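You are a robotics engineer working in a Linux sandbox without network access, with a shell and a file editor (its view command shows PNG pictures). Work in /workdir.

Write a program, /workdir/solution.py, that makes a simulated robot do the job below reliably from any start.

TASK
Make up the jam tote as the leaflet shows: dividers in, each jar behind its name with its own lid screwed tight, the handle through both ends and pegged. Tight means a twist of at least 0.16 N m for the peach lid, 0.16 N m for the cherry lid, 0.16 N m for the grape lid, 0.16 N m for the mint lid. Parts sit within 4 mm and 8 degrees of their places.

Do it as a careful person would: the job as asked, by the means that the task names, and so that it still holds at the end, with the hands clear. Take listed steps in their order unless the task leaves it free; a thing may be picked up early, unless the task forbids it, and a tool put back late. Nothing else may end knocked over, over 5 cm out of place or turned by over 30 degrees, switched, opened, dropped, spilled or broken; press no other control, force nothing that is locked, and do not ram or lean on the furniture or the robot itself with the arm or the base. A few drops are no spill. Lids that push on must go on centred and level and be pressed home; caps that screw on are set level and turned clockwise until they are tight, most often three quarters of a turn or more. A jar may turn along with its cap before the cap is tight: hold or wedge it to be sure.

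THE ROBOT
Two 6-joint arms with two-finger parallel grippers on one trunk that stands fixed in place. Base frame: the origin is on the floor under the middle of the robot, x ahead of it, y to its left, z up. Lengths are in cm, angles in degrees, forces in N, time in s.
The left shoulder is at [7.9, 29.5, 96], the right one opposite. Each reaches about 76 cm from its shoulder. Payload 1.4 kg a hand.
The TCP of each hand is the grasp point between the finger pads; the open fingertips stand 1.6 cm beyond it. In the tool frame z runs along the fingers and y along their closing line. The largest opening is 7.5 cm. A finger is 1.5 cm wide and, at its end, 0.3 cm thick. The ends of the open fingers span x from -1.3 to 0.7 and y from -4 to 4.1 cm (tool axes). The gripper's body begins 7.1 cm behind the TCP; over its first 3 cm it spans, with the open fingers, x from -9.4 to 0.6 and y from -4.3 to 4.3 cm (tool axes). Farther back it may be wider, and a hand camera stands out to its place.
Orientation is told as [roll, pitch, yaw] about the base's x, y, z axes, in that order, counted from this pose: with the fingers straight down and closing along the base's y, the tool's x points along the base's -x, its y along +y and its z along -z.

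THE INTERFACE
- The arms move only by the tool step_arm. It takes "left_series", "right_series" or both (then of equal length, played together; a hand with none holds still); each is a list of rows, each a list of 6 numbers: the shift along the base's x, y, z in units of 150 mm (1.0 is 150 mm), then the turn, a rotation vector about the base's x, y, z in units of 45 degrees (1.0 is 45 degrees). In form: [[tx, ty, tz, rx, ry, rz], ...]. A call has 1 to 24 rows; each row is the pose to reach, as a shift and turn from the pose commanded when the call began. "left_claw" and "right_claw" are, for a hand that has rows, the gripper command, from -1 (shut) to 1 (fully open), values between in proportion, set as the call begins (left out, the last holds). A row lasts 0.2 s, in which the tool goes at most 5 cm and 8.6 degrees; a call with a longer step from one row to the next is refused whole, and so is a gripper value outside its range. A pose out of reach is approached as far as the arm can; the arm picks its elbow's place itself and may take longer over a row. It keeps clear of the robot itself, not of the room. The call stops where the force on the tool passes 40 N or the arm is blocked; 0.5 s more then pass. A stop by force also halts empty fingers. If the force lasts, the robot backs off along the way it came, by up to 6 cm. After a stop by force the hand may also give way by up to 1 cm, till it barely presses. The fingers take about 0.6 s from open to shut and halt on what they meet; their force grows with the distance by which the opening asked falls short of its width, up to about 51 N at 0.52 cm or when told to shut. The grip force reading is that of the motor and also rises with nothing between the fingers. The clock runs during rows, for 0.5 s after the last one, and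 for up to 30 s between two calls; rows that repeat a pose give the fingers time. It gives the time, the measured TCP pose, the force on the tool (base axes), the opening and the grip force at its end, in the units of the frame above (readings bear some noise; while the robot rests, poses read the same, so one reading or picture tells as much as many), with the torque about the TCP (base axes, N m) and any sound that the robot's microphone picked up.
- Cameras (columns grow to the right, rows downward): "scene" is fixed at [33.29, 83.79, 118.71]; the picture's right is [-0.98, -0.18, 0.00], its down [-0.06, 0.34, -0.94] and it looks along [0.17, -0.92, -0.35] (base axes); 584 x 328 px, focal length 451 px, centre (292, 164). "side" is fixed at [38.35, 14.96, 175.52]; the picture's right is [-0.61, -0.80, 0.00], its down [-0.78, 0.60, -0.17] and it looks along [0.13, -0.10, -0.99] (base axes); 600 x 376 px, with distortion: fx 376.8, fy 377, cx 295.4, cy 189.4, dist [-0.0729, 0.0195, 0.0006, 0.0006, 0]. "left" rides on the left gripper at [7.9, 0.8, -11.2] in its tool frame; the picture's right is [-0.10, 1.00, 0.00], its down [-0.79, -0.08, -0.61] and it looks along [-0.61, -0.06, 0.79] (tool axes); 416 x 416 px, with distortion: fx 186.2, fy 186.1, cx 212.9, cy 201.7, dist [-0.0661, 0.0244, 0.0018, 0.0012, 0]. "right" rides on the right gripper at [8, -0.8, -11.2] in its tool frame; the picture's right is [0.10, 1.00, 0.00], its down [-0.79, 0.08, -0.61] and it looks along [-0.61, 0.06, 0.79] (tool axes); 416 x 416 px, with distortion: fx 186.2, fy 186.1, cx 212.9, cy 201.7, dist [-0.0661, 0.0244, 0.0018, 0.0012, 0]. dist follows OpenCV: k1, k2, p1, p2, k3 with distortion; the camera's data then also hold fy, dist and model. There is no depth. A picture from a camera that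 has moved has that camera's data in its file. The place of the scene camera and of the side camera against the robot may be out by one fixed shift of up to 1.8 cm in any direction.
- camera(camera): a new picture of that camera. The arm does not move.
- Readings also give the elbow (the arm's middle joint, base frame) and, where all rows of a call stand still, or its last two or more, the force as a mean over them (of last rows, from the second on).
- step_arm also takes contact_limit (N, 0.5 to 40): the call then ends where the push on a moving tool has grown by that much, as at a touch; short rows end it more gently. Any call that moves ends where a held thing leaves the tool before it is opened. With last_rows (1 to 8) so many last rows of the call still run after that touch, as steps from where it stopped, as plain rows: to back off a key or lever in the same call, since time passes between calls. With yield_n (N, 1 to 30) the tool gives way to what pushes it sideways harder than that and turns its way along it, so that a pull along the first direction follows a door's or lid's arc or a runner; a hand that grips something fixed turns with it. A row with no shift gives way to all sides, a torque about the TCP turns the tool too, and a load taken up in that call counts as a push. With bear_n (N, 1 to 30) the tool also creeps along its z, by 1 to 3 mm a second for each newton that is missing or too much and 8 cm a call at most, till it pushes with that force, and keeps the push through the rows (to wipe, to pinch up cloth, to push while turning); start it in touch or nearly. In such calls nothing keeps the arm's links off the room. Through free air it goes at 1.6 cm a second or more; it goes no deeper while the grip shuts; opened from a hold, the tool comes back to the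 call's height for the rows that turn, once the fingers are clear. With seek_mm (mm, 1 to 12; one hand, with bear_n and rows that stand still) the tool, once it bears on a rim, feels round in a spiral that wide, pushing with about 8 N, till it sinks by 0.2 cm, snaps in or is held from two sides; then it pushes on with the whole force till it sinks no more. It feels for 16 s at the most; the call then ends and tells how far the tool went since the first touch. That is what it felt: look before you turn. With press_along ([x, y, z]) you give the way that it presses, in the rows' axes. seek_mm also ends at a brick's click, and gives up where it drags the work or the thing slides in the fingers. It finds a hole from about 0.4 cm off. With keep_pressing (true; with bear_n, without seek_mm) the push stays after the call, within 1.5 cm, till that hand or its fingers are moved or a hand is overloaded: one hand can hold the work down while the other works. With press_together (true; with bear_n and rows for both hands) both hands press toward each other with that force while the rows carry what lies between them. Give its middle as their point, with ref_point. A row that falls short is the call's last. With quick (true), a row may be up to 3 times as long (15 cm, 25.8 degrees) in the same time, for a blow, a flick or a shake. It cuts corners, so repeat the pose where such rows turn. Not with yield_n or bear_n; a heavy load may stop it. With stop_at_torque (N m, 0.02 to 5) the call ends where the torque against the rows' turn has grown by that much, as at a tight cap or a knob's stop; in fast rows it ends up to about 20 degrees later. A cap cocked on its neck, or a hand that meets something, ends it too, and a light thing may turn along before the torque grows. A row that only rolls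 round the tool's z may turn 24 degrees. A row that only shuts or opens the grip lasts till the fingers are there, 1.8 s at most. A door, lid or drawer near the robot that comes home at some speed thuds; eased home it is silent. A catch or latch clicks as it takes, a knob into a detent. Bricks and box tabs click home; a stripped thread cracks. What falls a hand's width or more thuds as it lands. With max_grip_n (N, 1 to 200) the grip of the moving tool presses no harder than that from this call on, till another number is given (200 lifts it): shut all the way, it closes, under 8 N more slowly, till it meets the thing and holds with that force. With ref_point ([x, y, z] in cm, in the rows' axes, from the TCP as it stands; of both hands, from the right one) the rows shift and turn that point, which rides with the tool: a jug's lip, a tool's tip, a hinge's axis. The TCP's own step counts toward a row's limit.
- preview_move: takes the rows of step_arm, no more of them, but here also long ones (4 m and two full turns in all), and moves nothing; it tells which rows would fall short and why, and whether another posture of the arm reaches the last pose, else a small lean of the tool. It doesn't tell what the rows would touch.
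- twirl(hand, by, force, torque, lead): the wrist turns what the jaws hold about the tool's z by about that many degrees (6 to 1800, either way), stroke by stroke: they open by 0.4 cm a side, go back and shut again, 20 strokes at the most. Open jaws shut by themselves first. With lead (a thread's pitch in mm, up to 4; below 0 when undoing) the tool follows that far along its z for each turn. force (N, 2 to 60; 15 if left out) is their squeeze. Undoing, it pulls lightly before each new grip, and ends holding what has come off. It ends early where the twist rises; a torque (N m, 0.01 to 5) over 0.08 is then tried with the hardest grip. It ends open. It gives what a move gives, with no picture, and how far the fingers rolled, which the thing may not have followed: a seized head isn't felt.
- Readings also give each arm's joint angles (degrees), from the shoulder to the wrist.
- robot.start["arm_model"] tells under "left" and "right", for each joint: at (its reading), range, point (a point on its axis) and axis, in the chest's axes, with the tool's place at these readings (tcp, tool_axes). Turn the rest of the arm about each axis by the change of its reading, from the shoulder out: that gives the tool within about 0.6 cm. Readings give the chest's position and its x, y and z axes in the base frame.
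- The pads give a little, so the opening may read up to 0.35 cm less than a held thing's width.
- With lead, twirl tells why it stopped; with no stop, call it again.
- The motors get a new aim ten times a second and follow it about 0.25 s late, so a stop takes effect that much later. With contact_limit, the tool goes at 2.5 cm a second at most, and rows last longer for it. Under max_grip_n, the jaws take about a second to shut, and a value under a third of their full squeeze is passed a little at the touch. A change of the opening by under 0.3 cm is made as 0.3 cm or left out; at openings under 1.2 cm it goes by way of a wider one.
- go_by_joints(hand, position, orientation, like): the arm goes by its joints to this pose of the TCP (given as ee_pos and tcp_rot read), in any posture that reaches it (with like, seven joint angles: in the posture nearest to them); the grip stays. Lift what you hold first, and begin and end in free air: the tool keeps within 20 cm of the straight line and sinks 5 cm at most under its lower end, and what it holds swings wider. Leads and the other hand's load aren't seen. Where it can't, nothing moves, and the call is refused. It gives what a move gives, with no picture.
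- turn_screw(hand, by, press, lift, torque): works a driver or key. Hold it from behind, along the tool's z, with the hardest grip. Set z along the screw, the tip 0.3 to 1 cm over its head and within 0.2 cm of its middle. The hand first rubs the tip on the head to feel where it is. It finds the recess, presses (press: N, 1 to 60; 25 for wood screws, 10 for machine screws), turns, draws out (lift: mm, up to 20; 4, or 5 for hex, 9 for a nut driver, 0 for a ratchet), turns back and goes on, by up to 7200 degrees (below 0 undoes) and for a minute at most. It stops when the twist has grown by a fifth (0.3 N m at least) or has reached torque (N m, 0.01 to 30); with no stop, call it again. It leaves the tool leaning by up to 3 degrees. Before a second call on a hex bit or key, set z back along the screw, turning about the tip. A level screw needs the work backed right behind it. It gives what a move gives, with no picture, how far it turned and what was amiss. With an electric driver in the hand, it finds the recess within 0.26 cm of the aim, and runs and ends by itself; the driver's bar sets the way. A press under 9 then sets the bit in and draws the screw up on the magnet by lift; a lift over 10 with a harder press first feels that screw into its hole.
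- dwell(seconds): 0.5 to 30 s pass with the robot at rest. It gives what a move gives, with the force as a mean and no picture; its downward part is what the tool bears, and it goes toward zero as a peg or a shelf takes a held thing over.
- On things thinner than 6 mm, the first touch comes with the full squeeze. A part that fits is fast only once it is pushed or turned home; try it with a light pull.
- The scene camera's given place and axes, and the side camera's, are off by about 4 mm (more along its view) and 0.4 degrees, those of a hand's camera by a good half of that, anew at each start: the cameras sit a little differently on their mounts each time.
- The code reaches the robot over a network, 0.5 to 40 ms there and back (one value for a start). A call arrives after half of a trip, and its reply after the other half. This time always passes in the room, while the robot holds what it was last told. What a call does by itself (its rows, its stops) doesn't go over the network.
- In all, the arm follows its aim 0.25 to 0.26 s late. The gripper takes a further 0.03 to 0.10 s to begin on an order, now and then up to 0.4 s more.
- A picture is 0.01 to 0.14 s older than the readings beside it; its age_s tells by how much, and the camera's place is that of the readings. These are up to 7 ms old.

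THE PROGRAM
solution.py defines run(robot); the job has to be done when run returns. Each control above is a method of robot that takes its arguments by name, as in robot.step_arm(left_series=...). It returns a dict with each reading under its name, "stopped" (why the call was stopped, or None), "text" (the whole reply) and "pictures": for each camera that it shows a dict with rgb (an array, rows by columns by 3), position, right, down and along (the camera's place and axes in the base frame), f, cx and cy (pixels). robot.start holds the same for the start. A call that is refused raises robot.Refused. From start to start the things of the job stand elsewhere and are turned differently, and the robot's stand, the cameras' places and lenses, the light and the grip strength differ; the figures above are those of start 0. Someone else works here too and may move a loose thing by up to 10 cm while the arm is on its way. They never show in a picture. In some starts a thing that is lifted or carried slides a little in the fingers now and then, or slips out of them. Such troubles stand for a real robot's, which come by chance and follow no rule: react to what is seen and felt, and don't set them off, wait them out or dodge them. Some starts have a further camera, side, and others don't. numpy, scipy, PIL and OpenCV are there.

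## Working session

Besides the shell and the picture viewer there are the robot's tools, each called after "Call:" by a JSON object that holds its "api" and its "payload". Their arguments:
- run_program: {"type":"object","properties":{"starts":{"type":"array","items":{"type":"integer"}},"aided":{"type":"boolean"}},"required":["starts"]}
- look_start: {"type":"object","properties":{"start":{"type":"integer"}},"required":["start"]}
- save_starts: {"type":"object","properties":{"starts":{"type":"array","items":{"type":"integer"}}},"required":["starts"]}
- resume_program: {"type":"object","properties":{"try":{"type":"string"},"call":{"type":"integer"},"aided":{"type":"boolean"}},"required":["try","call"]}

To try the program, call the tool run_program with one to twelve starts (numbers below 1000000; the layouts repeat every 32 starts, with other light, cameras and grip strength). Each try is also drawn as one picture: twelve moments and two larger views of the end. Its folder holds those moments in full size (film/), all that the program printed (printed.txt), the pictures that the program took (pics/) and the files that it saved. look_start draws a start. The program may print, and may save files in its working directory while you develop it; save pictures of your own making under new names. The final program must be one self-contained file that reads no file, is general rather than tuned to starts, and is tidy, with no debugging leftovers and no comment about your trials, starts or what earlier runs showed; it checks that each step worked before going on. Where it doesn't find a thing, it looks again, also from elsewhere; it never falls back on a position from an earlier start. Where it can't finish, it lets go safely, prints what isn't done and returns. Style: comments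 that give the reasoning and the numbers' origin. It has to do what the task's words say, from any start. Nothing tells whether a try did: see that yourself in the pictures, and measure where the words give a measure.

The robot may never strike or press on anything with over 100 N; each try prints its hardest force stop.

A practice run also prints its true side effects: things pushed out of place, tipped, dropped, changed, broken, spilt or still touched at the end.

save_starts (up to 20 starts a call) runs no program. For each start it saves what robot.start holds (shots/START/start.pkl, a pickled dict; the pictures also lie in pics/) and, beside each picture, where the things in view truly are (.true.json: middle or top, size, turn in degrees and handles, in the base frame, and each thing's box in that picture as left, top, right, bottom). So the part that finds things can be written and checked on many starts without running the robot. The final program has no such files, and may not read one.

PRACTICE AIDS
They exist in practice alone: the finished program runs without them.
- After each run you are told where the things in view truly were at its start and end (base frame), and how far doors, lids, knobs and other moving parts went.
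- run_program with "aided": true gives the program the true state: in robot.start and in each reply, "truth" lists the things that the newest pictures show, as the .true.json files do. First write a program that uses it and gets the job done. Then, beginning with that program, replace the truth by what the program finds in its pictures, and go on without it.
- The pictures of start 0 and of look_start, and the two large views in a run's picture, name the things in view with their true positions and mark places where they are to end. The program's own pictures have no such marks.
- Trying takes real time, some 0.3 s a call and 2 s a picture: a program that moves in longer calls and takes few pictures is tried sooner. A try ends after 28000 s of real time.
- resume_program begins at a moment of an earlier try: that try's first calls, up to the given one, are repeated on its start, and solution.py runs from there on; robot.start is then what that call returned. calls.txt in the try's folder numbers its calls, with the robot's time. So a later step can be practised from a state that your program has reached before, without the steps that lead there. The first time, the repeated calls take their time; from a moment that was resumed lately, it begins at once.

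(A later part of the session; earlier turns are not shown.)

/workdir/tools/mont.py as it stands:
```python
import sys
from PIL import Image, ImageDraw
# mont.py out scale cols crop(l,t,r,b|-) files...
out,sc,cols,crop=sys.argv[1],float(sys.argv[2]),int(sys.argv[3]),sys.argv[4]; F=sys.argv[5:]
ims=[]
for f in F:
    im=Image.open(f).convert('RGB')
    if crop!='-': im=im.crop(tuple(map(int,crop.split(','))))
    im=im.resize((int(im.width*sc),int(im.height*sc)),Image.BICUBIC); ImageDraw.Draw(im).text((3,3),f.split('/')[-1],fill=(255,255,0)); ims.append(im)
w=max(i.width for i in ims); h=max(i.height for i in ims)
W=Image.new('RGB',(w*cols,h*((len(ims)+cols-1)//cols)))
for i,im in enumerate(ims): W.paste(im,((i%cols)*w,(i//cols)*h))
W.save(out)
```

Call:
{"api": "run_program", "payload": {"starts": [0,9,14,3], "aided": true}}

```text
start 0: the program ran to its end; ended at 1830 s after 980 calls; force stops 0; side effects: none; picture: runs/033_start0/film.png
truly, at the start (base frame, cm): divider middle [45.5, 13.5, 76.4], turned -90.0 degrees; divider middle [45.5, 8.5, 76.4], turned -90.0 degrees; peach jam jar middle [61.0, 28.5, 77.4], turned -90.0 degrees; cherry jam jar middle [45.0, 28.5, 77.4], turned -90.0 degrees; grape jam jar middle [53.0, 23.0, 77.4], turned -90.0 degrees; mint jam jar middle [67.5, 22.5, 77.4], turned -90.0 degrees; handle bar middle [67.5, 2.0, 76.6], turned -90.0 degrees; handle peg middle [45.5, 2.2, 76.6], turned -90.0 degrees; handle peg middle [45.5, -2.2, 76.6], turned -90.0 degrees; peach lid middle [53.0, -11.0, 75.4], turned -90.0 degrees; cherry lid middle [61.0, -16.5, 75.4], turned -90.0 degrees; grape lid middle [46.4, -9.5, 75.4], turned -173.0 degrees; mint lid middle [45.5, -16.8, 75.4], turned -90.0 degrees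; wooden tote middle [56.0, 6.0, 81.1], turned -90.0 degrees; prep board middle [56.0, 6.0, 75.4], turned -90.0 degrees; orange t-shirt middle [61.1, 49.3, 77.2], its own corners (two of the hem, then the upper outer ends) [[61.6, 41.4, 74.1], [60.7, 48.6, 74.1], [70.9, 54.2, 74.1], [53.4, 43.8, 74.1]], the middle of its top edge [63.3, 57.7, 74.5], 21% lying open
truly, at the end (base frame, cm): divider middle [57.2, 18.4, 77.0], turned -92.0 degrees; divider middle [56.9, 7.8, 77.0], turned -92.0 degrees; peach jam jar middle [57.1, 20.8, 78.0], turned 162.0 degrees; cherry jam jar middle [56.9, 15.7, 78.0], turned 122.0 degrees; grape jam jar middle [56.8, 10.5, 78.0], turned 100.0 degrees; mint jam jar middle [56.6, 5.2, 78.0], turned 78.0 degrees; handle bar middle [56.6, -11.9, 75.4], turned -91.0 degrees; handle peg middle [45.5, 2.2, 76.6], turned -90.0 degrees; handle peg middle [45.5, -2.2, 76.6], turned -90.0 degrees; peach lid middle [57.1, 20.8, 80.3], turned -79.0 degrees; cherry lid middle [56.9, 15.7, 80.3], turned -97.0 degrees; grape lid middle [56.8, 10.5, 80.3], turned 138.0 degrees; mint lid middle [56.6, 5.2, 80.3], turned -149.0 degrees; wooden tote middle [57.1, 13.0, 81.1], turned -92.0 degrees; orange t-shirt middle [61.1, 49.3, 77.2], its own corners (two of the hem, then the upper outer ends) [[61.6, 41.4, 74.1], [60.7, 48.6, 74.1], [70.9, 54.2, 74.1], [53.4, 43.8, 74.1]], the middle of its top edge [63.3, 57.7, 74.5], 21% lying open
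Trouble (put the mint jar behind its name): the mint jar was moved
Trouble (put the handle through both ends): the tote was moved
Trouble (put the handle through both ends): cannot find the tote
Trouble (put the handle through both ends): cannot find the tote
Trouble (put the handle through both ends): cannot find the tote
Trouble (put the handle through both ends): cannot find the tote
Trouble (put the handle through both ends): the tote was moved
Not done: put the handle through both ends; peg the handle's left end; peg the handle's right end

start 9: the program ran to its end; ended at 558 s after 238 calls; force stops 0; side effects: none; picture: runs/033_start9/film.png
truly, at the start (base frame, cm): divider middle [45.5, 3.5, 76.4], turned -90.0 degrees; divider middle [45.5, -1.5, 76.4], turned -90.0 degrees; peach jam jar middle [61.0, 18.5, 77.4], turned -90.0 degrees; cherry jam jar middle [45.0, 18.5, 77.4], turned -90.0 degrees; grape jam jar middle [53.0, 13.0, 77.4], turned -90.0 degrees; mint jam jar middle [67.5, 12.5, 77.4], turned -90.0 degrees; handle bar middle [67.5, -8.0, 76.6], turned -90.0 degrees; handle peg middle [48.7, -7.1, 75.4], turned -91.0 degrees; handle peg middle [47.2, -12.3, 76.6], turned -26.0 degrees; peach lid middle [53.0, -21.0, 75.4], turned -90.0 degrees; cherry lid middle [60.2, -24.7, 75.4], turned -170.0 degrees; grape lid middle [44.5, -19.0, 75.4], turned -90.0 degrees; mint lid middle [45.5, -26.8, 75.4], turned -90.0 degrees; orange t-shirt middle [61.1, 39.3, 77.2], its own corners (two of the hem, then the upper outer ends) [[61.6, 31.4, 74.1], [60.7, 38.6, 74.1], [70.9, 44.2, 74.1], [53.4, 33.8, 74.1]], the middle of its top edge [63.3, 47.7, 74.5], 21% lying open
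truly, at the end (base frame, cm): divider middle [55.9, 1.1, 77.0], turned -90.0 degrees; divider middle [56.0, -9.5, 77.0], turned -90.0 degrees; peach jam jar middle [55.9, 9.6, 77.4], turned -80.0 degrees; cherry jam jar middle [45.0, 18.5, 77.4], turned -90.0 degrees; grape jam jar middle [52.9, 13.1, 77.4], turned -90.0 degrees; mint jam jar middle [67.5, 12.5, 77.4], turned -90.0 degrees; handle bar middle [67.5, -8.0, 76.6], turned -90.0 degrees; handle peg middle [48.7, -7.1, 75.5], turned -91.0 degrees; handle peg middle [47.2, -12.3, 76.6], turned -27.0 degrees; peach lid middle [53.0, -21.0, 75.4], turned -90.0 degrees; cherry lid middle [60.2, -24.7, 75.4], turned -170.0 degrees; grape lid middle [44.5, -19.0, 75.4], turned -90.0 degrees; mint lid middle [45.5, -26.8, 75.4], turned -90.0 degrees; orange t-shirt middle [61.1, 39.3, 77.2], its own corners (two of the hem, then the upper outer ends) [[61.6, 31.4, 74.1], [60.7, 38.6, 74.1], [70.9, 44.2, 74.1], [53.4, 33.8, 74.1]], the middle of its top edge [63.3, 47.7, 74.5], 21% lying open; wooden tote middle [55.9, -4.2, 81.1], turned -90.0 degrees; prep board middle [56.0, -4.0, 75.4], turned -90.0 degrees
Trouble (put the left divider in): the divider is out of reach
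Trouble (put the peach jar behind its name): the move with the peach jar went wrong: it slipped out
Trouble (put the peach jar behind its name): cannot find the peach jar
Trouble (put the peach jar behind its name): cannot find the peach jar
Trouble (put the peach jar behind its name): cannot find the peach jar
Trouble (put the peach jar behind its name): cannot find the peach jar
Trouble (put the peach jar behind its name): cannot find the peach jar
Not done: put the peach jar behind its name; put the mint jar behind its name; put the grape jar behind its name; put the cherry jar behind its name; set the peach lid on; screw the peach lid tight; set the mint lid on; screw the mint lid tight; set the grape lid on; screw the grape lid tight; set the cherry lid on; screw the cherry lid tight; put the handle through both ends; peg the handle's left end; peg the handle's right end

start 14: the program ran to its end; ended at 1045 s after 579 calls; force stops 0; side effects: none; picture: runs/033_start14/film.png
truly, at the start (base frame, cm): divider middle [45.5, 8.5, 76.4], turned -90.0 degrees; divider middle [45.5, 3.5, 76.4], turned -90.0 degrees; peach jam jar middle [61.0, 23.5, 77.4], turned -90.0 degrees; cherry jam jar middle [45.0, 23.5, 77.4], turned -90.0 degrees; grape jam jar middle [53.0, 18.0, 77.4], turned -90.0 degrees; mint jam jar middle [67.5, 17.5, 77.4], turned -90.0 degrees; handle bar middle [67.5, -3.0, 76.6], turned -90.0 degrees; handle peg middle [47.0, -1.2, 76.6], turned 118.0 degrees; handle peg middle [45.5, -7.2, 76.6], turned -90.0 degrees; peach lid middle [53.0, -16.0, 75.4], turned -90.0 degrees; cherry lid middle [61.0, -21.5, 75.4], turned -90.0 degrees; grape lid middle [45.6, -15.3, 75.4], turned -70.0 degrees; mint lid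 middle [45.5, -21.8, 75.4], turned -90.0 degrees; orange t-shirt middle [61.1, 44.3, 77.2], its own corners (two of the hem, then the upper outer ends) [[61.6, 36.4, 74.1], [60.7, 43.6, 74.1], [70.9, 49.2, 74.1], [53.4, 38.8, 74.1]], the middle of its top edge [63.3, 52.7, 74.5], 21% lying open
truly, at the end (base frame, cm): divider middle [55.7, 6.6, 77.0], turned -89.0 degrees; divider middle [55.8, -3.9, 77.0], turned -89.0 degrees; peach jam jar middle [55.4, 9.0, 78.0], turned 39.0 degrees; cherry jam jar middle [55.7, 3.9, 78.0], turned -84.0 degrees; grape jam jar middle [55.9, -1.3, 78.0], turned -114.0 degrees; mint jam jar middle [56.0, -6.7, 78.0], turned -141.0 degrees; handle bar middle [67.5, -3.0, 76.6], turned -90.0 degrees; handle peg middle [48.2, -0.1, 75.5], turned 134.0 degrees; handle peg middle [45.5, -7.2, 76.6], turned -90.0 degrees; peach lid middle [55.4, 9.0, 80.3], turned -65.0 degrees; cherry lid middle [61.0, -21.5, 75.4], turned -90.0 degrees; grape lid middle [45.6, -15.3, 75.4], turned -70.0 degrees; mint lid middle [56.0, -6.7, 80.3], turned 63.0 degrees; orange t-shirt middle [61.1, 44.3, 77.2], its own corners (two of the hem, then the upper outer ends) [[61.6, 36.4, 74.1], [60.7, 43.6, 74.1], [70.9, 49.2, 74.1], [53.4, 38.8, 74.1]], the middle of its top edge [63.3, 52.7, 74.5], 21% lying open
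Trouble (put the right divider in): the fingers met something by the divider
Trouble (put the mint jar behind its name): the fingers missed the mint jar
Trouble (put the mint jar behind its name): the fingers missed the mint jar
Trouble (put the mint jar behind its name): the fingers missed the mint jar
Trouble (screw the mint lid tight): the mint lid does not turn
Trouble (screw the mint lid tight): the mint lid does not turn
Trouble (screw the mint lid tight): the mint lid does not turn
Trouble (screw the mint lid tight): the mint lid does not turn
Trouble (screw the mint lid tight): the mint lid does not turn
Trouble (screw the mint lid tight): the mint lid does not turn
Not done: screw the mint lid tight; set the grape lid on; screw the grape lid tight; set the cherry lid on; screw the cherry lid tight; put the handle through both ends; peg the handle's left end; peg the handle's right end

start 3: the program ran to its end; ended at 1027 s after 547 calls; force stops 0; side effects: none; picture: runs/033_start3/film.png
truly, at the start (base frame, cm): divider middle [45.5, 13.5, 76.4], turned -90.0 degrees; divider middle [45.5, 8.5, 76.4], turned -90.0 degrees; peach jam jar middle [61.0, 28.5, 77.4], turned -90.0 degrees; cherry jam jar middle [44.5, 27.1, 77.4], turned 159.0 degrees; grape jam jar middle [53.0, 23.0, 77.4], turned -90.0 degrees; mint jam jar middle [67.5, 22.5, 77.4], turned -90.0 degrees; handle bar middle [67.5, 2.0, 76.6], turned -90.0 degrees; handle peg middle [45.5, 2.2, 76.6], turned -90.0 degrees; handle peg middle [45.5, -2.2, 76.6], turned -90.0 degrees; peach lid middle [53.0, -11.0, 75.4], turned -90.0 degrees; cherry lid middle [61.0, -16.5, 75.4], turned -90.0 degrees; grape lid middle [44.5, -9.0, 75.4], turned -90.0 degrees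; mint lid middle [45.5, -16.8, 75.4], turned -90.0 degrees; wooden tote middle [56.0, 6.0, 81.1], turned -90.0 degrees; prep board middle [56.0, 6.0, 75.4], turned -90.0 degrees
truly, at the end (base frame, cm): divider middle [54.6, 11.3, 77.0], turned -85.0 degrees; divider middle [55.7, 0.8, 77.0], turned -84.0 degrees; peach jam jar middle [54.2, 14.1, 78.0], turned 137.0 degrees; cherry jam jar middle [54.8, 8.6, 78.0], turned 164.0 degrees; grape jam jar middle [55.4, 3.5, 78.0], turned -114.0 degrees; mint jam jar middle [56.2, -2.0, 78.0], turned -170.0 degrees; handle bar middle [67.5, 2.0, 76.6], turned -90.0 degrees; handle peg middle [45.5, 2.2, 76.6], turned -90.0 degrees; handle peg middle [45.5, -2.2, 76.6], turned -90.0 degrees; peach lid middle [54.2, 14.1, 80.3], turned -133.0 degrees; cherry lid middle [61.0, -16.5, 75.4], turned -90.0 degrees; grape lid middle [44.5, -9.0, 75.4], turned -90.0 degrees; mint lid middle [56.2, -2.0, 80.3], turned -53.0 degrees; wooden tote middle [55.1, 6.0, 81.1], turned -84.0 degrees; orange t-shirt middle [61.1, 49.3, 77.2], its own corners (two of the hem, then the upper outer ends) [[61.5, 41.4, 74.1], [60.7, 48.6, 74.1], [70.9, 54.2, 74.1], [53.4, 43.8, 74.1]], the middle of its top edge [63.3, 57.7, 74.5], 21% lying open; prep board middle [56.0, 6.0, 75.4], turned -90.0 degrees
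Trouble (screw the mint lid tight): the mint lid does not turn
Trouble (screw the mint lid tight): the mint lid does not turn
Trouble (screw the mint lid tight): the mint lid does not turn
Trouble (screw the mint lid tight): the mint lid does not turn
Trouble (screw the mint lid tight): the fingers do not get round the mint lid
Trouble (screw the mint lid tight): the mint lid does not turn
Not done: screw the mint lid tight; set the grape lid on; screw the grape lid tight; set the cherry lid on; screw the cherry lid tight; put the handle through both ends; peg the handle's left end; peg the handle's right end
```

```bash
cd /workdir; grep "turner\|stroke\|centred\|PRINT\|STOP\|STATE" runs/033_start0/dev.txt | sed 's/(\[//; s/\])\]//' | cut -c1-190 | awk '!/stroke/ || NR%2==0' | head -90
```

```text
[36] STATE put-the-left-divider-in
[65] STATE put-the-right-divider-in
[95] STATE put-the-peach-jar-behind-its-name
[102] PRINT Trouble (put the mint jar behind its name): the mint jar was moved
[130] STATE put-the-mint-jar-behind-its-name
[156] STATE put-the-grape-jar-behind-its-name
[179] STATE put-the-cherry-jar-behind-its-name
[208] STATE set-the-peach-lid-on
[218] turner peach right 50 72.5 47.5
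[228] stroke total 25 z 4.60 [-0.17 -0.2 ] (0.8170816403567259, 91) REL 11.0 -77.0 [55.8, 13.8, 78.0] 80.6 0 [55.9, 6.0, 81.1], -90.0)]
[244] stroke total 76 z 4.57 [-0.25 -0.28] (0.6946342673441456, 99) REL -35.0 -80.0 [55.6, 13.6, 78.0] 80.5 0 [55.9, 6.0, 81.1], -90.0)]
[260] stroke total 127 z 4.50 [-0.27 -0.28] (0.7609069184118163, 102) REL -84.0 -82.0 [55.6, 13.6, 78.0] 80.5 0 [55.9, 6.0, 81.1], -90.0)]
[272] stroke total 178 z 4.45 [-0.1  -0.28] (0.7265593325848069, 102) REL -134.0 -82.0 [55.8, 13.6, 78.0] 80.4 0 [55.8, 6.0, 81.1], -90.0)]
[284] stroke total 229 z 4.39 [-0.16 -0.29] (0.7398598516130369, 102) REL 178.0 -83.0 [55.7, 13.6, 78.0] 80.4 0 [55.8, 6.0, 81.1], -90.0)]
[296] stroke total 281 z 4.35 [-0.25 -0.26] (0.7059738201760858, 110) REL 131.0 -86.0 [55.6, 13.6, 78.0] 80.3 0 [55.8, 6.0, 81.1], -90.0)]
[311] stroke total 332 z 4.34 [-0.28 -0.29] (0.8073465388761158, 99) REL 122.0 -127.0 [55.6, 13.6, 78.0] 80.3 0 [55.8, 6.0, 81.1], -90.0)]
[325] stroke total 384 z 4.34 [-0.26 -0.28] (0.7640509520984478, 100) REL 122.0 -177.0 [55.6, 13.6, 78.0] 80.3 0 [55.8, 5.9, 81.1], -90.0)]
[340] centred [-0.05 -0.25] REL 119.0 161.0 [55.8, 13.6, 78.0] 80.3 0 [55.8, 5.9, 81.1], -90.0)]
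[347] centred [-0.08 -0.23] REL 119.0 161.0 [55.7, 13.6, 78.0] 80.3 0 [55.8, 5.9, 81.1], -90.0)]
[348] STATE screw-the-peach-lid-tight
[375] STATE set-the-mint-lid-on
[385] turner mint left 45 -50.0 -75.0
[397] stroke total 50 z 4.56 [-0.05  0.1 ] (0.4878808980523289, 92) REL -11.0 -168.0 [55.7, -1.8, 78.0] 80.6 0 [55.8, 5.9, 81.1], -90.0)]
[409] stroke total 101 z 4.51 [-0.09  0.13] (0.4834168868227347, 93) REL -59.0 -169.0 [55.6, -1.8, 78.0] 80.5 0 [55.8, 5.9, 81.1], -90.0)]
[421] stroke total 152 z 4.44 [-0.14  0.17] (0.5139351266487643, 91) REL -108.0 -169.0 [55.6, -1.7, 78.0] 80.5 0 [55.8, 5.9, 81.1], -90.0)]
[433] stroke total 202 z 4.39 [-0.14  0.2 ] (0.5027372298127317, 89) REL -158.0 -169.0 [55.6, -1.7, 78.0] 80.4 0 [55.8, 5.9, 81.1], -90.0)]
[445] stroke total 252 z 4.32 [-0.14  0.22] (0.49211372020271893, 87) REL 153.0 -170.0 [55.6, -1.7, 78.0] 80.3 0 [55.8, 5.9, 81.1], -90.0)]
[453] STOPPED stopped in row 11 (left hand): the arm was blocked; the commanded pose is now the measured one
[460] STOPPED stopped in row 13 (left hand): the arm was blocked; the commanded pose is now the measured one
[467] STOPPED stopped in row 11 (left hand): the arm was blocked; the commanded pose is now the measured one
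[474] STOPPED stopped in row 13 (left hand): the arm was blocked; the commanded pose is now the measured one
[481] STOPPED stopped in row 13 (left hand): the arm was blocked; the commanded pose is now the measured one
[488] STOPPED stopped in row 12 (left hand): the arm was blocked; the commanded pose is now the measured one
[497] STOPPED stopped in row 14 (left hand): the arm was blocked; the commanded pose is now the measured one
[511] centred [-0.03  0.08] REL 132.0 82.0 [55.8, -1.9, 78.0] 80.3 0 [55.8, 5.9, 81.1], -90.0)]
[512] STATE screw-the-mint-lid-tight
[539] STATE set-the-grape-lid-on
[549] turner grape left 50 -27.5 -75.0
[555] stroke total 48 z 4.60 [ 0.08 -0.  ] (0.6084520945648639, 76) REL -99.0 -128.0 [55.9, 3.2, 78.0] 80.6 0 [55.8, 5.9, 81.1], -90.0)]
[567] stroke total 143 z 4.49 [-0.2   0.13] (0.5543948542400986, 94) REL 168.0 -126.0 [55.6, 3.4, 78.0] 80.5 0 [55.8, 5.9, 81.1], -90.0)]
[581] stroke total 238 z 4.38 [-0.22  0.11] (0.5160195705502315, 86) REL 76.0 -122.0 [55.5, 3.5, 78.0] 80.4 0 [55.8, 5.9, 81.1], -90.0)]
[595] stroke total 333 z 4.32 [-0.08  0.22] (0.5739533144320027, 87) REL 39.0 -172.0 [55.6, 3.5, 78.0] 80.3 0 [55.8, 5.9, 81.1], -90.0)]
[609] stroke total 428 z 4.33 [0.01 0.25] (0.5440821268279659, 86) REL 38.0 104.0 [55.9, 3.5, 78.0] 80.3 0 [55.8, 5.9, 81.1], -90.0)]
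[610] STATE screw-the-grape-lid-tight
[646] STATE set-the-cherry-lid-on
[656] turner cherry left 30 -40.0 -82.5
[662] stroke total 42 z 4.61 [0.03 0.01] (0.682178539737506, 90) REL 4.0 -95.0 [55.9, 8.5, 78.0] 80.6 0 [55.8, 5.9, 81.1], -90.0)]
[674] stroke total 127 z 4.54 [0.01 0.11] (0.7065679147444863, 90) REL -80.0 -95.0 [56.0, 8.6, 78.0] 80.5 0 [55.8, 5.9, 81.1], -90.0)]
[686] stroke total 212 z 4.44 [-0.03  0.1 ] (0.7149478105034804, 85) REL -163.0 -95.0 [55.9, 8.6, 78.0] 80.4 0 [55.9, 5.9, 81.1], -90.0)]
[698] stroke total 296 z 4.37 [0.13 0.36] (0.6998089434133343, 82) REL 144.0 -124.0 [56.1, 8.9, 78.0] 80.3 0 [55.9, 5.9, 81.1], -90.0)]
[710] stroke total 381 z 4.35 [0.1  0.13] (0.7306486068036444, 87) REL 141.0 163.0 [56.0, 8.6, 78.0] 80.3 0 [55.9, 5.9, 81.1], -91.0)]
[723] centred [-0.03  0.04] REL 141.0 123.0 [55.9, 8.5, 78.0] 80.3 0 [55.9, 5.9, 81.1], -91.0)]
[724] STATE screw-the-cherry-lid-tight
[864] PRINT Trouble (put the handle through both ends): the tote was moved
[887] PRINT Trouble (put the handle through both ends): cannot find the tote
[909] PRINT Trouble (put the handle through both ends): cannot find the tote
[933] PRINT Trouble (put the handle through both ends): cannot find the tote
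[954] PRINT Trouble (put the handle through both ends): cannot find the tote
[977] PRINT Trouble (put the handle through both ends): the tote was moved
[980] PRINT Not done: put the handle through both ends; peg the handle's left end; peg the handle's right end
[980] STATE end
```

```bash
cd /workdir; for s in 14 3; do grep "turner\|stroke\|centred\|PRINT\|STOP" runs/033_start$s/dev.txt | sed 's/(\[//; s/\])\]//; s/; the commanded.*//' | cut -c1-170 | tail -26 | head -18; echo; done; grep "^\[45[0-4]\]" runs/033_start0/moves.txt | cut -c1-300; sed -n 452,456p runs/033_start0/calls.txt
```

```text
[452] stroke total 128 z 4.47 [-0.16  0.07] (0.40018692301076464, 77) REL -17.0 -131.0 [55.5, -6.3, 78.0] 80.5 0 [55.7, 1.4, 81.1], -89.0)]
[458] stroke total 154 z 4.45 [-0.14  0.16] (0.4708193510477992, 77) REL -42.0 -132.0 [55.6, -6.2, 78.0] 80.5 0 [55.7, 1.4, 81.1], -89.0)]
[466] stroke total 179 z 4.42 [-0.18  0.08] (0.501119647754976, 77) REL -66.0 -132.0 [55.6, -6.3, 78.0] 80.4 0 [55.7, 1.4, 81.1], -89.0)]
[472] stroke total 204 z 4.40 [-0.18  0.11] (0.4412910614601581, 78) REL -90.0 -133.0 [55.6, -6.3, 78.0] 80.4 0 [55.7, 1.4, 81.1], -89.0)]
[478] stroke total 230 z 4.38 [-0.17  0.1 ] (0.4342692972232782, 80) REL -115.0 -133.0 [55.6, -6.3, 78.0] 80.4 0 [55.7, 1.4, 81.1], -89.0)]
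[484] stroke total 255 z 4.34 [-0.1   0.17] (0.47529442438588365, 75) REL -140.0 -133.0 [55.6, -6.2, 78.0] 80.3 0 [55.7, 1.4, 81.1], -89.0)]
[486] STOPPED stopped in row 12 (left hand): the arm was blocked
[491] stroke total 267 z 4.33 [-0.02  0.12] (0.49742917015518007, 74) REL -149.0 -136.0 [55.7, -6.3, 78.0] 80.3 0 [55.7, 1.4, 81.1], -89.0)]
[493] STOPPED stopped in row 11 (left hand): the arm was blocked
[493] PRINT Trouble (screw the mint lid tight): the mint lid does not turn
[508] turner mint left 45 -47.5 -72.5
[510] STOPPED stopped in row 10 (left hand): the arm was blocked
[510] PRINT Trouble (screw the mint lid tight): the mint lid does not turn
[522] turner mint left 45 -47.5 -72.5
[524] STOPPED stopped in row 10 (left hand): the arm was blocked
[524] PRINT Trouble (screw the mint lid tight): the mint lid does not turn
[536] turner mint left 45 -47.5 -72.5
[538] STOPPED stopped in row 9 (left hand): the arm was blocked

[390] stroke total 111 z 4.53 [0.03 0.07] (0.5293844415120978, 83) REL -89.0 -146.0 [55.7, -1.6, 78.0] 80.5 0 [54.9, 6.1, 81.1], -85.0)]
[396] stroke total 139 z 4.50 [0.04 0.05] (0.530187784086881, 85) REL -116.0 -146.0 [55.7, -1.6, 78.0] 80.5 0 [55.0, 6.1, 81.1], -85.0)]
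[402] stroke total 167 z 4.46 [0.02 0.12] (0.5692780360673282, 78) REL -143.0 -145.0 [55.7, -1.6, 78.0] 80.4 0 [55.0, 6.1, 81.1], -85.0)]
[408] stroke total 195 z 4.43 [-0.09 -0.  ] (0.527239211592771, 84) REL -169.0 -146.0 [55.6, -1.7, 78.0] 80.4 0 [55.0, 6.1, 81.1], -85.0)]
[414] stroke total 223 z 4.40 [0.04 0.1 ] (0.5385629697896255, 83) REL 164.0 -146.0 [55.7, -1.6, 78.0] 80.4 0 [55.0, 6.1, 81.1], -85.0)]
[420] stroke total 251 z 4.37 [-0.01  0.1 ] (0.5615880193247893, 84) REL 136.0 -146.0 [55.7, -1.6, 78.0] 80.3 0 [55.0, 6.1, 81.1], -85.0)]
[426] stroke total 278 z 4.35 [0.2  0.24] (0.5292572508746208, 81) REL 121.0 -157.0 [55.9, -1.5, 78.0] 80.3 0 [55.0, 6.1, 81.1], -85.0)]
[428] STOPPED stopped in row 12 (left hand): the arm was blocked
[433] stroke total 290 z 4.35 [0.17 0.18] (0.556226306554326, 80) REL 117.0 -164.0 [56.0, -1.6, 78.0] 80.3 0 [55.0, 6.1, 81.1], -85.0)]
[435] STOPPED stopped in row 11 (left hand): the arm was blocked
[435] PRINT Trouble (screw the mint lid tight): the mint lid does not turn
[448] turner mint left 45 -42.5 -70.0
[452] STOPPED stopped in row 9 (left hand): the arm was blocked
[452] PRINT Trouble (screw the mint lid tight): the mint lid does not turn
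[467] turner mint left 45 -42.5 -70.0
[477] STOPPED stopped in row 10 (left hand): the arm was blocked (hand on something outside)
[477] PRINT Trouble (screw the mint lid tight): the mint lid does not turn
[492] turner mint left 45 -42.5 -70.0

[453] l q [-26.3 -35.5  56.9  30.   27.4  29.7] asked [  3.79   7.72 -16.62  19.16  18.51  24.82] first [0. 0. 0. 0. 0. 0.] miss [ -1.46  -3.62   8.3  -10.06  -8.39 -13.25] j - xyz miss [ 0.05  0.06 -0.25] F [ 1.6 -0.5  5.1]
452 826.0 s step_arm
453 828.6 s step_arm
454 830.0 s step_arm
455 830.7 s go_by_joints
456 832.6 s step_arm
```

```bash
cd /workdir; awk -F'[][]' '$2>724 && $2<890' runs/033_start0/dev.txt | grep -v "look True\|settle" | cut -c1-170 | head -60
```

```text
[727] travel calls 2 0.3s right at [  9.49 -17.17   4.58] course 90 tilt 51 q [ 14. -36.  70.   6. -27. -74.] err [ 0.23 -0.16  0.1 ]
[739] pick calls 15 1.2s right handle gap 1.73
[740] travel calls 1 0.3s right at [ -1.12 -40.42  13.55] course 90 tilt 51 q [ -16.  -65.   96.   26.  -45. -103.] err [0.32 0.05 0.36]
[741] travel calls 1 0.0s left at [  0.89 -10.32  17.95] course -4 tilt 45 q [-35. -39.  37.  48. -12. -26.] err [ 0.16  0.27 -0.06]
[743] bar -1.0 near 1.35 far 1.10 y 27.16 [-0.27  0.01  1.49 -0.71  1.23 -0.82] 1.73 [0.4 0.5 1. ]
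[754] bar -1.0 near 0.15 far 0.14 y 25.40 [-0.21  0.    0.02 -0.33  0.38 -0.26] 1.73 [-3.8  0.6 -0.3]
[759] bar -1.0 near 0.97 far 1.58 y 24.97 [ 0.02 -0.   -0.65 -1.43 -1.   -0.86] 1.73 [-3.  -3.2 -0.4]
[770] bar -1.0 near 0.27 far 0.38 y 25.57 [-0.13 -0.   -0.27  0.23  0.45  0.39] 1.73 [-0.8  1.2  0.7]
[780] bar -1.0 near 0.17 far 0.27 y 25.56 [ 0.07 -0.   -0.15 -0.08  0.58 -0.27] 1.73 [-1.4  1.1 -0.2]
[785] bar -1.0 near 0.61 far 0.85 y 24.89 [ 0.14 -0.   -0.51 -0.65 -1.54  0.18] 1.73 [ 2.1 -3.5 -1.1]
[794] bar -1.0 near 0.33 far 0.48 y 25.63 [-0.01  0.    0.18  0.33  0.36  0.26] 1.73 [-1.6  0.9  0.2]
[800] bar -1.0 near 0.11 far 0.18 y 25.55 [-0.03  0.    0.03 -0.09  0.6   0.23] 1.73 [-1.8  0.7  0.7]
[805] bar -1.0 near 0.64 far 0.80 y 24.87 [-0.08 -0.   -0.6  -0.41 -1.38 -0.29] 1.73 [ 1.8 -3.8 -1.1]
[814] bar -1.0 near 0.38 far 0.61 y 25.56 [-0.02  0.    0.18  0.4   0.03  0.52] 1.73 [-1.5  1.8  0.1]
[824] bar -1.0 near 0.11 far 0.21 y 25.54 [ 0.1  -0.   -0.09 -0.28 -0.03  0.18] 1.73 [-1.7  1.   0. ]
[829] bar -1.0 near 0.81 far 1.27 y 24.87 [-0.1  -0.   -0.63 -0.88 -1.12 -1.13] 1.7 [-0.8 -3.6 -1.9]
[832] bar -1.0 near 0.51 far 0.72 y 25.59 [-0.14  0.    0.28  0.49 -0.41  0.26] 1.7 [-2.3  0.6  0.9]
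[838] bar -1.0 near 0.05 far 0.05 y 25.59 [ 0.06  0.    0.03 -0.16  0.28  0.18] 1.7 [-2.   0.   0.4]
[843] bar -1.0 near 0.71 far 1.18 y 24.89 [-0.24 -0.   -0.52 -1.02 -2.17 -1.06] 1.7 [-0.4 -3.5 -2.2]
[846] bar -1.0 near 0.39 far 0.55 y 25.52 [ 0.02  0.    0.22  0.41 -0.65 -0.17] 1.7 [-2.3  0.4 -0.3]
[854] bar -1.0 near 0.04 far 0.03 y 25.47 [-0.04 -0.   -0.08  0.04 -0.17 -0.01] 1.7 [-2.   1.7  0. ]
[856] travel calls 1 0.0s left at [ 1.52 16.96 17.48] course 11 tilt 47 q [-16. -55.  67.  42. -28.  -6.] err [-0.1   0.14 -0.03]
[858] bar -1.0 near 0.41 far 0.49 y 23.84 [ 0.42 -0.   -0.14 -0.61 -0.57  0.35] 1.7 [ 2.8 -0.5 -0.4]
[862] travel calls 1 0.0s left at [ 1.49 -5.52 16.92] course 2 tilt 46 q [-33. -44.  50.  41. -18. -27.] err [-0.21  0.17 -0.37]
[864] PRINT Trouble (put the handle through both ends): the tote was moved
[866] travel calls 1 0.0s left at [-0.59  7.99 16.4 ] course -4 tilt 33 q [-18. -53.  61.  50.  -2. -10.] err [0.03 0.01 0.08]
[867] look FAILED
[867] recover calls 3 1.7s 
[868] travel calls 1 0.1s left at [-0.33  6.   10.2 ] course 74 tilt 12 q [-15. -38.  46.  71.   1. -86.] err [ 0.09 -0.11  0.12]
[870] travel calls 1 0.8s left at [-11.44  -3.08   7.5 ] course 43 tilt 21 q [-36. -39.  52.  75. -18. -76.] err [-0.1  -0.08  0.17]
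[872] travel calls 1 0.1s left at [-8.01 12.91  7.99] course 52 tilt 39 q [-23. -38.  54.  81. -36. -69.] err [-0.16 -0.04  0.02]
[873] look FAILED
[874] travel calls 1 0.2s left at [-15.62 -12.82   7.01] course 37 tilt 45 q [-56. -36.  52.  70. -41. -92.] err [-0.    0.11 -0.05]
[876] travel calls 1 0.1s left at [-4.31 -4.6  16.61] course 79 tilt 20 q [-23. -46.  49.  69.  13. -99.] err [-0.32 -0.32 -0.17]
[878] travel calls 1 0.5s left at [ 6.87 18.58  8.61] course 107 tilt 24 q [   2.  -39.   58.   48.   10. -102.] err [0.16 0.17 0.23]
[879] look FAILED
[880] travel calls 1 0.2s left at [ 4.75  5.95 11.16] course 94 tilt 21 q [ -14.  -38.   47.   60.    1. -104.] err [-0.17 -0.02 -0.08]
[883] travel calls 2 0.6s left at [-12.96  24.85   7.73] course 70 tilt 9 q [  6. -50.  73.  75.  -2. -62.] err [ 0.02 -0.06 -0.07]
[886] travel calls 2 2.6s left at [-18.65 -26.21   5.86] course -5 tilt 50 q [-65. -28.  45.  41. -37. -47.] err [-0.01  0.37 -0.08]
[887] PRINT Trouble (put the handle through both ends): cannot find the tote
```

```bash
cd /workdir; R=runs/033_start0; grep "^\[\(858\|864\|854\)\] look" $R/dev.txt | cut -c1-260; grep "^\[\(85[3-9]\|86[0-2]\|80[1-3]\)\]" $R/moves.txt | cut -c1-300;  python3 tools/mont.py tmp/m.png 0.8 1 0,0,1664,600 $R/look0858.jpg $R/look0864.jpg 2>&1 | tail -1
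```

```text
[854] look True 0.6s r 0.92/255 [ 0.    0.   -0.01] l 0.89/654 [-0. -0. -0.] | tote 0.87/140 [-0.    0.   -0.   -0.   -0.02  0.02] | handle 0.94/307 [ 0.03 -0.01 -0.01 -0.03 -0.42 -0.12]
[858] look True 0.5s r 0.91/270 [-0.02 -0.01 -0.04] l 0.86/431 [ 0.02 -0.03 -0.03] | tote 0.87/149 [-0.08  0.    0.   -0.02  0.06 -0.69] | handle 0.96/61 [-0.   -0.01 -0.04 -0.04 -0.21 -0.11]
[864] look True 2.2s r 0.56/371 [-0.03  0.01 -0.07] l 0.44/829 [ 0.01 -0.    0.  ] | tote 0.07/139 [ 0.11  1.11  0.   -0.03  0.    2.71] | handle 0.73/394 [ -0.62   0.07   0.67   8.19 -26.66   6.5 ]
[801] r q [ -8.5 -65.6 101.2  15.7 -34.2 -93.9] asked [ 2.62 -0.81  2.15 -3.65  1.44  3.02] first [ 0.72 -0.25  0.63 -1.03  0.38  0.85] miss [-0.76  0.02  0.2   0.23  1.62 -0.82] j - xyz miss [-0.12 -1.07 -0.27] F [ 1.7 -3.2 -1.2]
[802] r q [ -8.  -65.7 101.5  15.  -33.4 -93.1] asked [ 1.77 -0.2   0.19 -1.   -1.05  1.83] first [ 0.49 -0.07  0.06 -0.26 -0.3   0.5 ] miss [-1.28  0.07  0.14  0.34  1.88 -1.01] j - xyz miss [-0.11 -1.59 -0.31] F [ 1.5 -4.5 -1. ]
[803] r q [ -7.3 -65.7 101.7  14.6 -33.  -92.3] asked [ 1.78 -0.16  0.03 -0.71 -1.59  1.51] first [ 0.49 -0.06  0.02 -0.18 -0.44  0.41] miss [-1.07  0.11  0.1   0.27  1.97 -0.78] j - xyz miss [-0.07 -1.45 -0.31] F [ 1.8 -3.8 -1.1]
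[855] r q [ -2.6 -63.7  92.6  26.1 -24.8 -89.2] asked [ 2.42 -0.27  0.24 -0.74  1.23  2.28] first [ 0.67 -0.09  0.09 -0.22  0.34  0.64] miss [ 0.17 -0.18  0.27 -0.46  0.71  0.07] j - xyz miss [ 0.04 -0.06  0.05] F [ 2.5 -0.4 -0.5]
[856] l q [-15.9 -55.   66.6  41.6 -28.2  -6.1] asked [ 19.84 -17.6   31.18  -6.62 -16.14  20.74] first [ 1.43 -1.27  2.25 -0.48 -1.17  1.5 ] miss [ 0.    0.24 -0.59  0.48  0.35 -0.08] j - xyz miss [ 0.07 -0.12  0.02] F [ 2.4 -0.8  0.8]
[859] r q [ 11.1 -62.7  92.1  23.5 -14.  -75.9] asked [14.92  0.64 -0.62 -4.16  7.65 14.05] first [ 0.64 -0.08  0.15 -0.29  0.31  0.63] miss [-1.34  0.35  0.11  1.61  3.16 -0.83] j - xyz miss [-0.19 -2.21 -0.65] F [-3.2 -4.7 -0.6]
[860] r q [ 13.1 -62.3  91.5  23.7 -13.5 -74.7] asked [ 2.71  0.08 -0.72 -1.7  -2.38  2.  ] first [ 0.46 -0.01 -0.1  -0.26 -0.41  0.33] miss [-0.67  0.29  0.14  1.88  2.87 -0.78] j - xyz miss [-0.39 -1.61 -0.69] F [-2.  -2.8 -0.6]
[861] r q [ 13.1 -62.5  91.5  23.7 -13.4 -74.7] asked [ 0.67 -0.29 -0.14 -1.88 -2.87  0.78] first [ 0.19 -0.1  -0.03 -0.5  -0.8   0.21] miss [-0.68  0.12  0.09  1.92  2.95 -0.71] j - xyz miss [-0.34 -1.62 -0.53] F [-0.6 -2.4 -3.1]
[862] l q [-32.6 -44.3  49.5  41.4 -17.6 -27.2] asked [-16.66  10.68 -16.34  -0.3   11.06 -20.84] first [-1.49  0.96 -1.46 -0.03  0.99 -1.87] miss [-0.12  0.18 -0.78  0.05 -0.34 -0.18] j - xyz miss [ 0.21 -0.19  0.35] F [-3.1  1.8 -0.3]
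```

View /workdir/tmp/m.png

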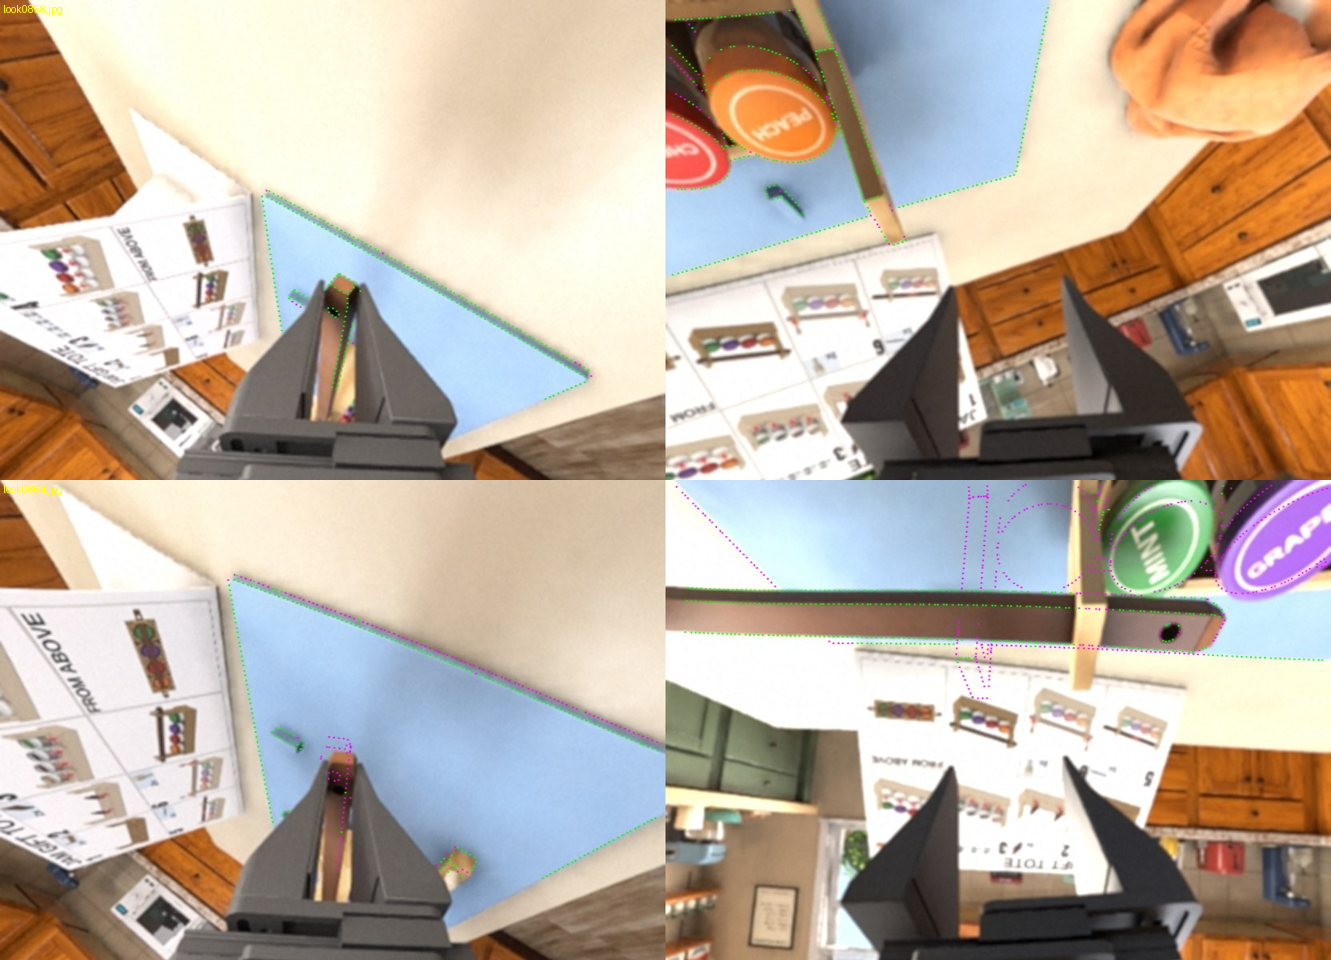

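```bash
cd /workdir
echo == 9; awk -F'[][]' '$2>10 && $2<135' runs/033_start9/dev.txt | grep -v "settle" | cut -c1-200 | sed -n '1,9p'; awk -F'[][]' '$2>70 && $2<135' runs/033_start9/dev.txt | grep -v "settle" | cut -c1-230 | grep -B12 -A12 "slipped" | head -30; echo == 14;  grep -B4 "fingers missed\|fingers met" runs/033_start14/dev.txt | grep -v PRINT | cut -c1-200 | head -24; echo == 3; grep "stroke\|turner" runs/033_start3/dev.txt | sed 's/(\[//; s/\])\]//; s/(0\.[0-9]*, [0-9]*)//' | cut -c1-170 | head -18
```

```text
== 9
[12] look True 0.1s r 0.78/250 [-0.02 -0.22  0.06]
[12] survey calls 12 8.5s 
[12] PRINT Trouble (put the left divider in): the divider is out of reach
[13] travel calls 1 0.1s left at [-3.19 -0.31 11.05] course -13 tilt 39 q [-34. -44.  60.  33.   0. -28.] err [ 0.25 -0.09  0.16]
[14] look True 0.7s l 0.83/1832 [0.43 0.26 0.14] | tote 0.85/1195 [ 0.07 -0.01  0.   -0.09 -0.12 -0.04]
[14] recover calls 2 1.0s 
[15] travel calls 1 0.8s left at [ 4.87 15.13  8.07] course 35 tilt 30 q [-17. -37.  51.  45.  -6. -56.] err [-0.02 -0.09 -0.15]
[16] look True 0.3s l 0.81/882 [-0.06  0.16 -0.04]
[17] travel calls 1 0.0s left at [-24.4  36.8  26.2] course -10 tilt 15 q [  7. -98.  89.  82.   5.  14.] err [-0.15  0.05 -0.05]
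[74] look True 1.5s r 0.87/1640 [-0.   -0.03 -0.  ] l 0.80/1447 [ 0.02  0.03 -0.  ] | tote 0.85/1989 [-0.06 -0.02 -0.   -0.06 -0.05 -0.25] | divider 0.88/33 [-0.09 -0.03 -0.06  0.2  -0.22 -0.32]
[74] verify divider [-0.06  0.   -0.01] 0.31937024156131394 (0.8777346807268945, 33)
[74] STATE put-the-right-divider-in
[77] travel calls 2 0.3s left at [ 4.3  22.78  7.54] course -25 tilt 60 q [ -8. -51.  96. -16.  15.   7.] err [-0.13  0.06 -0.19]
[78] look True 0.3s l 0.68/645 [ 0.05 -0.01  0.07] | peach jar 0.69/102 [ 0.08 -0.04  0.    0.05  0.01 -0.  ]
[80] look True 0.3s l 0.60/491 [-0.02  0.01 -0.  ] | peach jar 0.60/75 [ 0.02 -0.01  0.    0.    0.   -0.  ]
[83] pick calls 9 1.3s left peach jar gap 3.91
[84] STOPPED stopped in row 11 (left hand): the held thing left the tool; the commanded pose is now the measured one
[84] TEXT ['heard: thud']
[84] travel TROUBLE the move with the peach jar went wrong: stopped in row 11 (left hand): the held thing left the tool; the commanded pose is now the measured one
[85] travel calls 1 0.2s right at [-24.4 -27.2  26.2] course 10 tilt 15 q [ -2. -95.  92.  82.  -2. -12.] err [0.43 0.08 1.69]
[87] travel TROUBLE the move with the peach jar went wrong: it slipped out
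[87] PRINT Trouble (put the peach jar behind its name): the move with the peach jar went wrong: it slipped out
[91] travel calls 1 0.0s left at [-0.4   3.36 11.29] course -0 tilt 34 q [-33. -38.  46.  48. -10. -34.] err [ 0.   -0.01 -0.01]
[92] look True 0.7s l 0.83/1798 [-0.1  -0.02 -0.11] | tote 0.85/1285 [-0.02 -0.05 -0.    0.13  0.07  0.19]
[92] recover calls 5 1.1s 
[93] travel calls 1 0.0s left at [-0.42  5.55 12.56] course -32 tilt 40 q [-31. -47.  62.  33.  -3.   2.] err [ 0.01 -0.12  0.22]
[94] look True 0.4s l 0.85/1569 [-0.    0.01 -0.05]
[95] travel calls 1 0.1s left at [-24.4  36.8  26.2] course -10 tilt 15 q [  7. -98.  90.  82.   5.  15.] err [ 0.09 -0.1  -0.09]
[96] travel calls 1 0.0s right at [-9.27 -6.31  7.11] course 62 tilt 22 q [ 27. -51.  81.  42.  -5. -35.] err [ 0.64 -0.3   1.71]
[97] look True 0.3s r 0.87/1178 [ 0.04 -0.29  0.04]
[99] travel calls 2 0.2s right at [-24.4 -27.2  26.2] course 10 tilt 15 q [ -2. -95.  92.  82.  -1. -12.] err [0.49 0.17 1.75]
[101] travel calls 2 0.1s left at [-6.87 11.33 11.44] course -31 tilt 36 q [-20. -55.  76.  38.  25.  -3.] err [-0.09  0.01 -0.13]
[102] look True 0.4s l 0.81/1158 [-0.01  0.04  0.06]
[104] travel calls 2 0.1s right at [ -8.12 -17.01   8.15] course 61 tilt 20 q [ 12. -52.  78.  53. -13. -47.] err [ 0.42 -0.47  1.59]
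== 14
[34] STATE put-the-left-divider-in
[36] travel calls 1 0.1s left at [-25.2  32.   26.2] course -10 tilt 15 q [   8. -100.   91.   83.    5.   16.] err [ 0.16 -0.03  0.06]
[38] travel calls 2 0.3s right at [-11.16   4.     5.1 ] course -0 tilt 50 q [ 50. -45.  81.  18.  36.  38.] err [ 0.12 -0.13 -0.07]
[39] look True 0.5s r 0.70/1340 [ 0.12 -0.3  -0.23] | divider 0.79/36 [ 0.11 -0.03  0.   -0.01  0.02  0.66]
[40] pick TROUBLE the fingers met something by the divider
--
[101] travel calls 1 0.1s left at [10.93 16.77  9.18] course -25 tilt 50 q [ -9. -37.  58.  18.  12.   9.] err [-0.18 -0.06 -0.16]
[102] look True 0.2s l 0.88/509 [0.04 0.03 0.  ] | mint jar 0.72/112 [ 0.   -0.01 -0.    0.02 -0.02 -0.  ]
[104] look True 0.2s l 0.84/464 [-0.02  0.01 -0.01] | mint jar 0.67/94 [ 0.01 -0.01 -0.01 -0.01 -0.01  0.  ]
[106] settle calls 2 0.0s (True, array([ 0.01,  0.06,  0.15,  0.03, -0.03,  0.32]))
[108] pick TROUBLE the fingers missed the mint jar
--
[116] travel calls 2 0.1s left at [10.94 16.75  9.17] course -25 tilt 50 q [ -9. -37.  59.  19.  13.  10.] err [ 0.15 -0.07  0.15]
[117] look True 0.2s l 0.88/449 [0.03 0.03 0.01] | mint jar 0.72/100 [ 0.02  0.04 -0.01  0.01  0.03 -0.  ]
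[119] look True 0.2s l 0.83/459 [-0.01  0.03 -0.03] | mint jar 0.65/91 [ 0.02  0.   -0.   -0.01 -0.02  0.  ]
[121] settle calls 2 0.0s (True, array([ 0.05,  0.05,  0.17,  0.05,  0.1 , -0.2 ]))
[123] pick TROUBLE the fingers missed the mint jar
--
[127] travel calls 1 0.0s left at [10.96 16.8   9.16] course -25 tilt 50 q [ -8. -37.  59.  18.  13.  10.] err [ 0.11 -0.26  0.19]
[128] look True 0.2s l 0.87/445 [ 0.01 -0.05 -0.  ] | mint jar 0.72/99 [-0.03 -0.05 -0.   -0.01  0.    0.  ]
[130] look True 0.2s l 0.83/468 [-0.    0.04  0.02] | mint jar 0.63/94 [ 0.02  0.   -0.01  0.01  0.01 -0.  ]
[132] settle calls 2 0.0s (True, array([-0.05, -0.03,  0.03, -0.16,  0.1 , -0.46]))
[134] pick TROUBLE the fingers missed the mint jar
== 3
[203] turner peach left 60 -72.5 -92.5
[209] stroke total 20 z 4.58 [0.02 0.17]  REL -19.0 -150.0 [55.6, 14.2, 78.0] 80.6 0 [55.7, 6.1, 81.1], -89.0)]
[217] stroke total 41 z 4.55 [0.08 0.18]  REL -41.0 -147.0 [55.4, 14.2, 78.0] 80.6 0 [55.6, 6.1, 81.1], -88.0)]
[223] stroke total 61 z 4.54 [0.   0.17]  REL -61.0 -145.0 [55.2, 14.2, 78.0] 80.6 0 [55.5, 6.1, 81.1], -88.0)]
[229] stroke total 81 z 4.53 [0.04 0.14]  REL -81.0 -142.0 [55.2, 14.2, 78.0] 80.5 0 [55.4, 6.1, 81.1], -87.0)]
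[237] stroke total 101 z 4.49 [0.09 0.18]  REL -101.0 -141.0 [55.0, 14.2, 78.0] 80.5 0 [55.3, 6.1, 81.1], -87.0)]
[243] stroke total 122 z 4.48 [-0.19  0.16]  REL -121.0 -140.0 [54.8, 14.2, 78.0] 80.5 0 [55.3, 6.1, 81.1], -87.0)]
[249] stroke total 142 z 4.45 [-0.    0.19]  REL -140.0 -138.0 [54.8, 14.2, 78.0] 80.5 0 [55.3, 6.1, 81.1], -87.0)]
[255] stroke total 162 z 4.41 [0.12 0.21]  REL -160.0 -136.0 [54.8, 14.3, 78.0] 80.4 0 [55.2, 6.1, 81.1], -86.0)]
[261] stroke total 182 z 4.40 [0.04 0.21]  REL -179.0 -135.0 [54.7, 14.2, 78.0] 80.4 0 [55.2, 6.1, 81.1], -86.0)]
[267] stroke total 202 z 4.39 [-0.05  0.19]  REL 161.0 -131.0 [54.6, 14.2, 78.0] 80.4 0 [55.1, 6.1, 81.1], -86.0)]
[273] stroke total 222 z 4.37 [-0.14  0.15]  REL 141.0 -128.0 [54.4, 14.2, 78.0] 80.4 0 [55.1, 6.1, 81.1], -86.0)]
[279] stroke total 243 z 4.34 [-0.09  0.14]  REL 121.0 -127.0 [54.5, 14.2, 78.0] 80.4 0 [55.1, 6.1, 81.1], -86.0)]
[285] stroke total 263 z 4.34 [0.03 0.16]  REL 106.0 -130.0 [54.5, 14.3, 78.0] 80.3 0 [55.1, 6.1, 81.1], -85.0)]
[291] stroke total 283 z 4.31 [-0.03  0.19]  REL 95.0 -136.0 [54.4, 14.2, 78.0] 80.3 0 [55.0, 6.1, 81.1], -85.0)]
[297] stroke total 303 z 4.30 [-0.02  0.17]  REL 91.0 -150.0 [54.4, 14.2, 78.0] 80.3 0 [55.0, 6.1, 81.1], -85.0)]
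[303] stroke total 323 z 4.30 [0.01 0.2 ]  REL 90.0 -166.0 [54.4, 14.3, 78.0] 80.3 0 [55.0, 6.1, 81.1], -85.0)]
[309] stroke total 343 z 4.30 [-0.02  0.16]  REL 91.0 179.0 [54.3, 14.2, 78.0] 80.3 0 [55.0, 6.1, 81.1], -85.0)]
```

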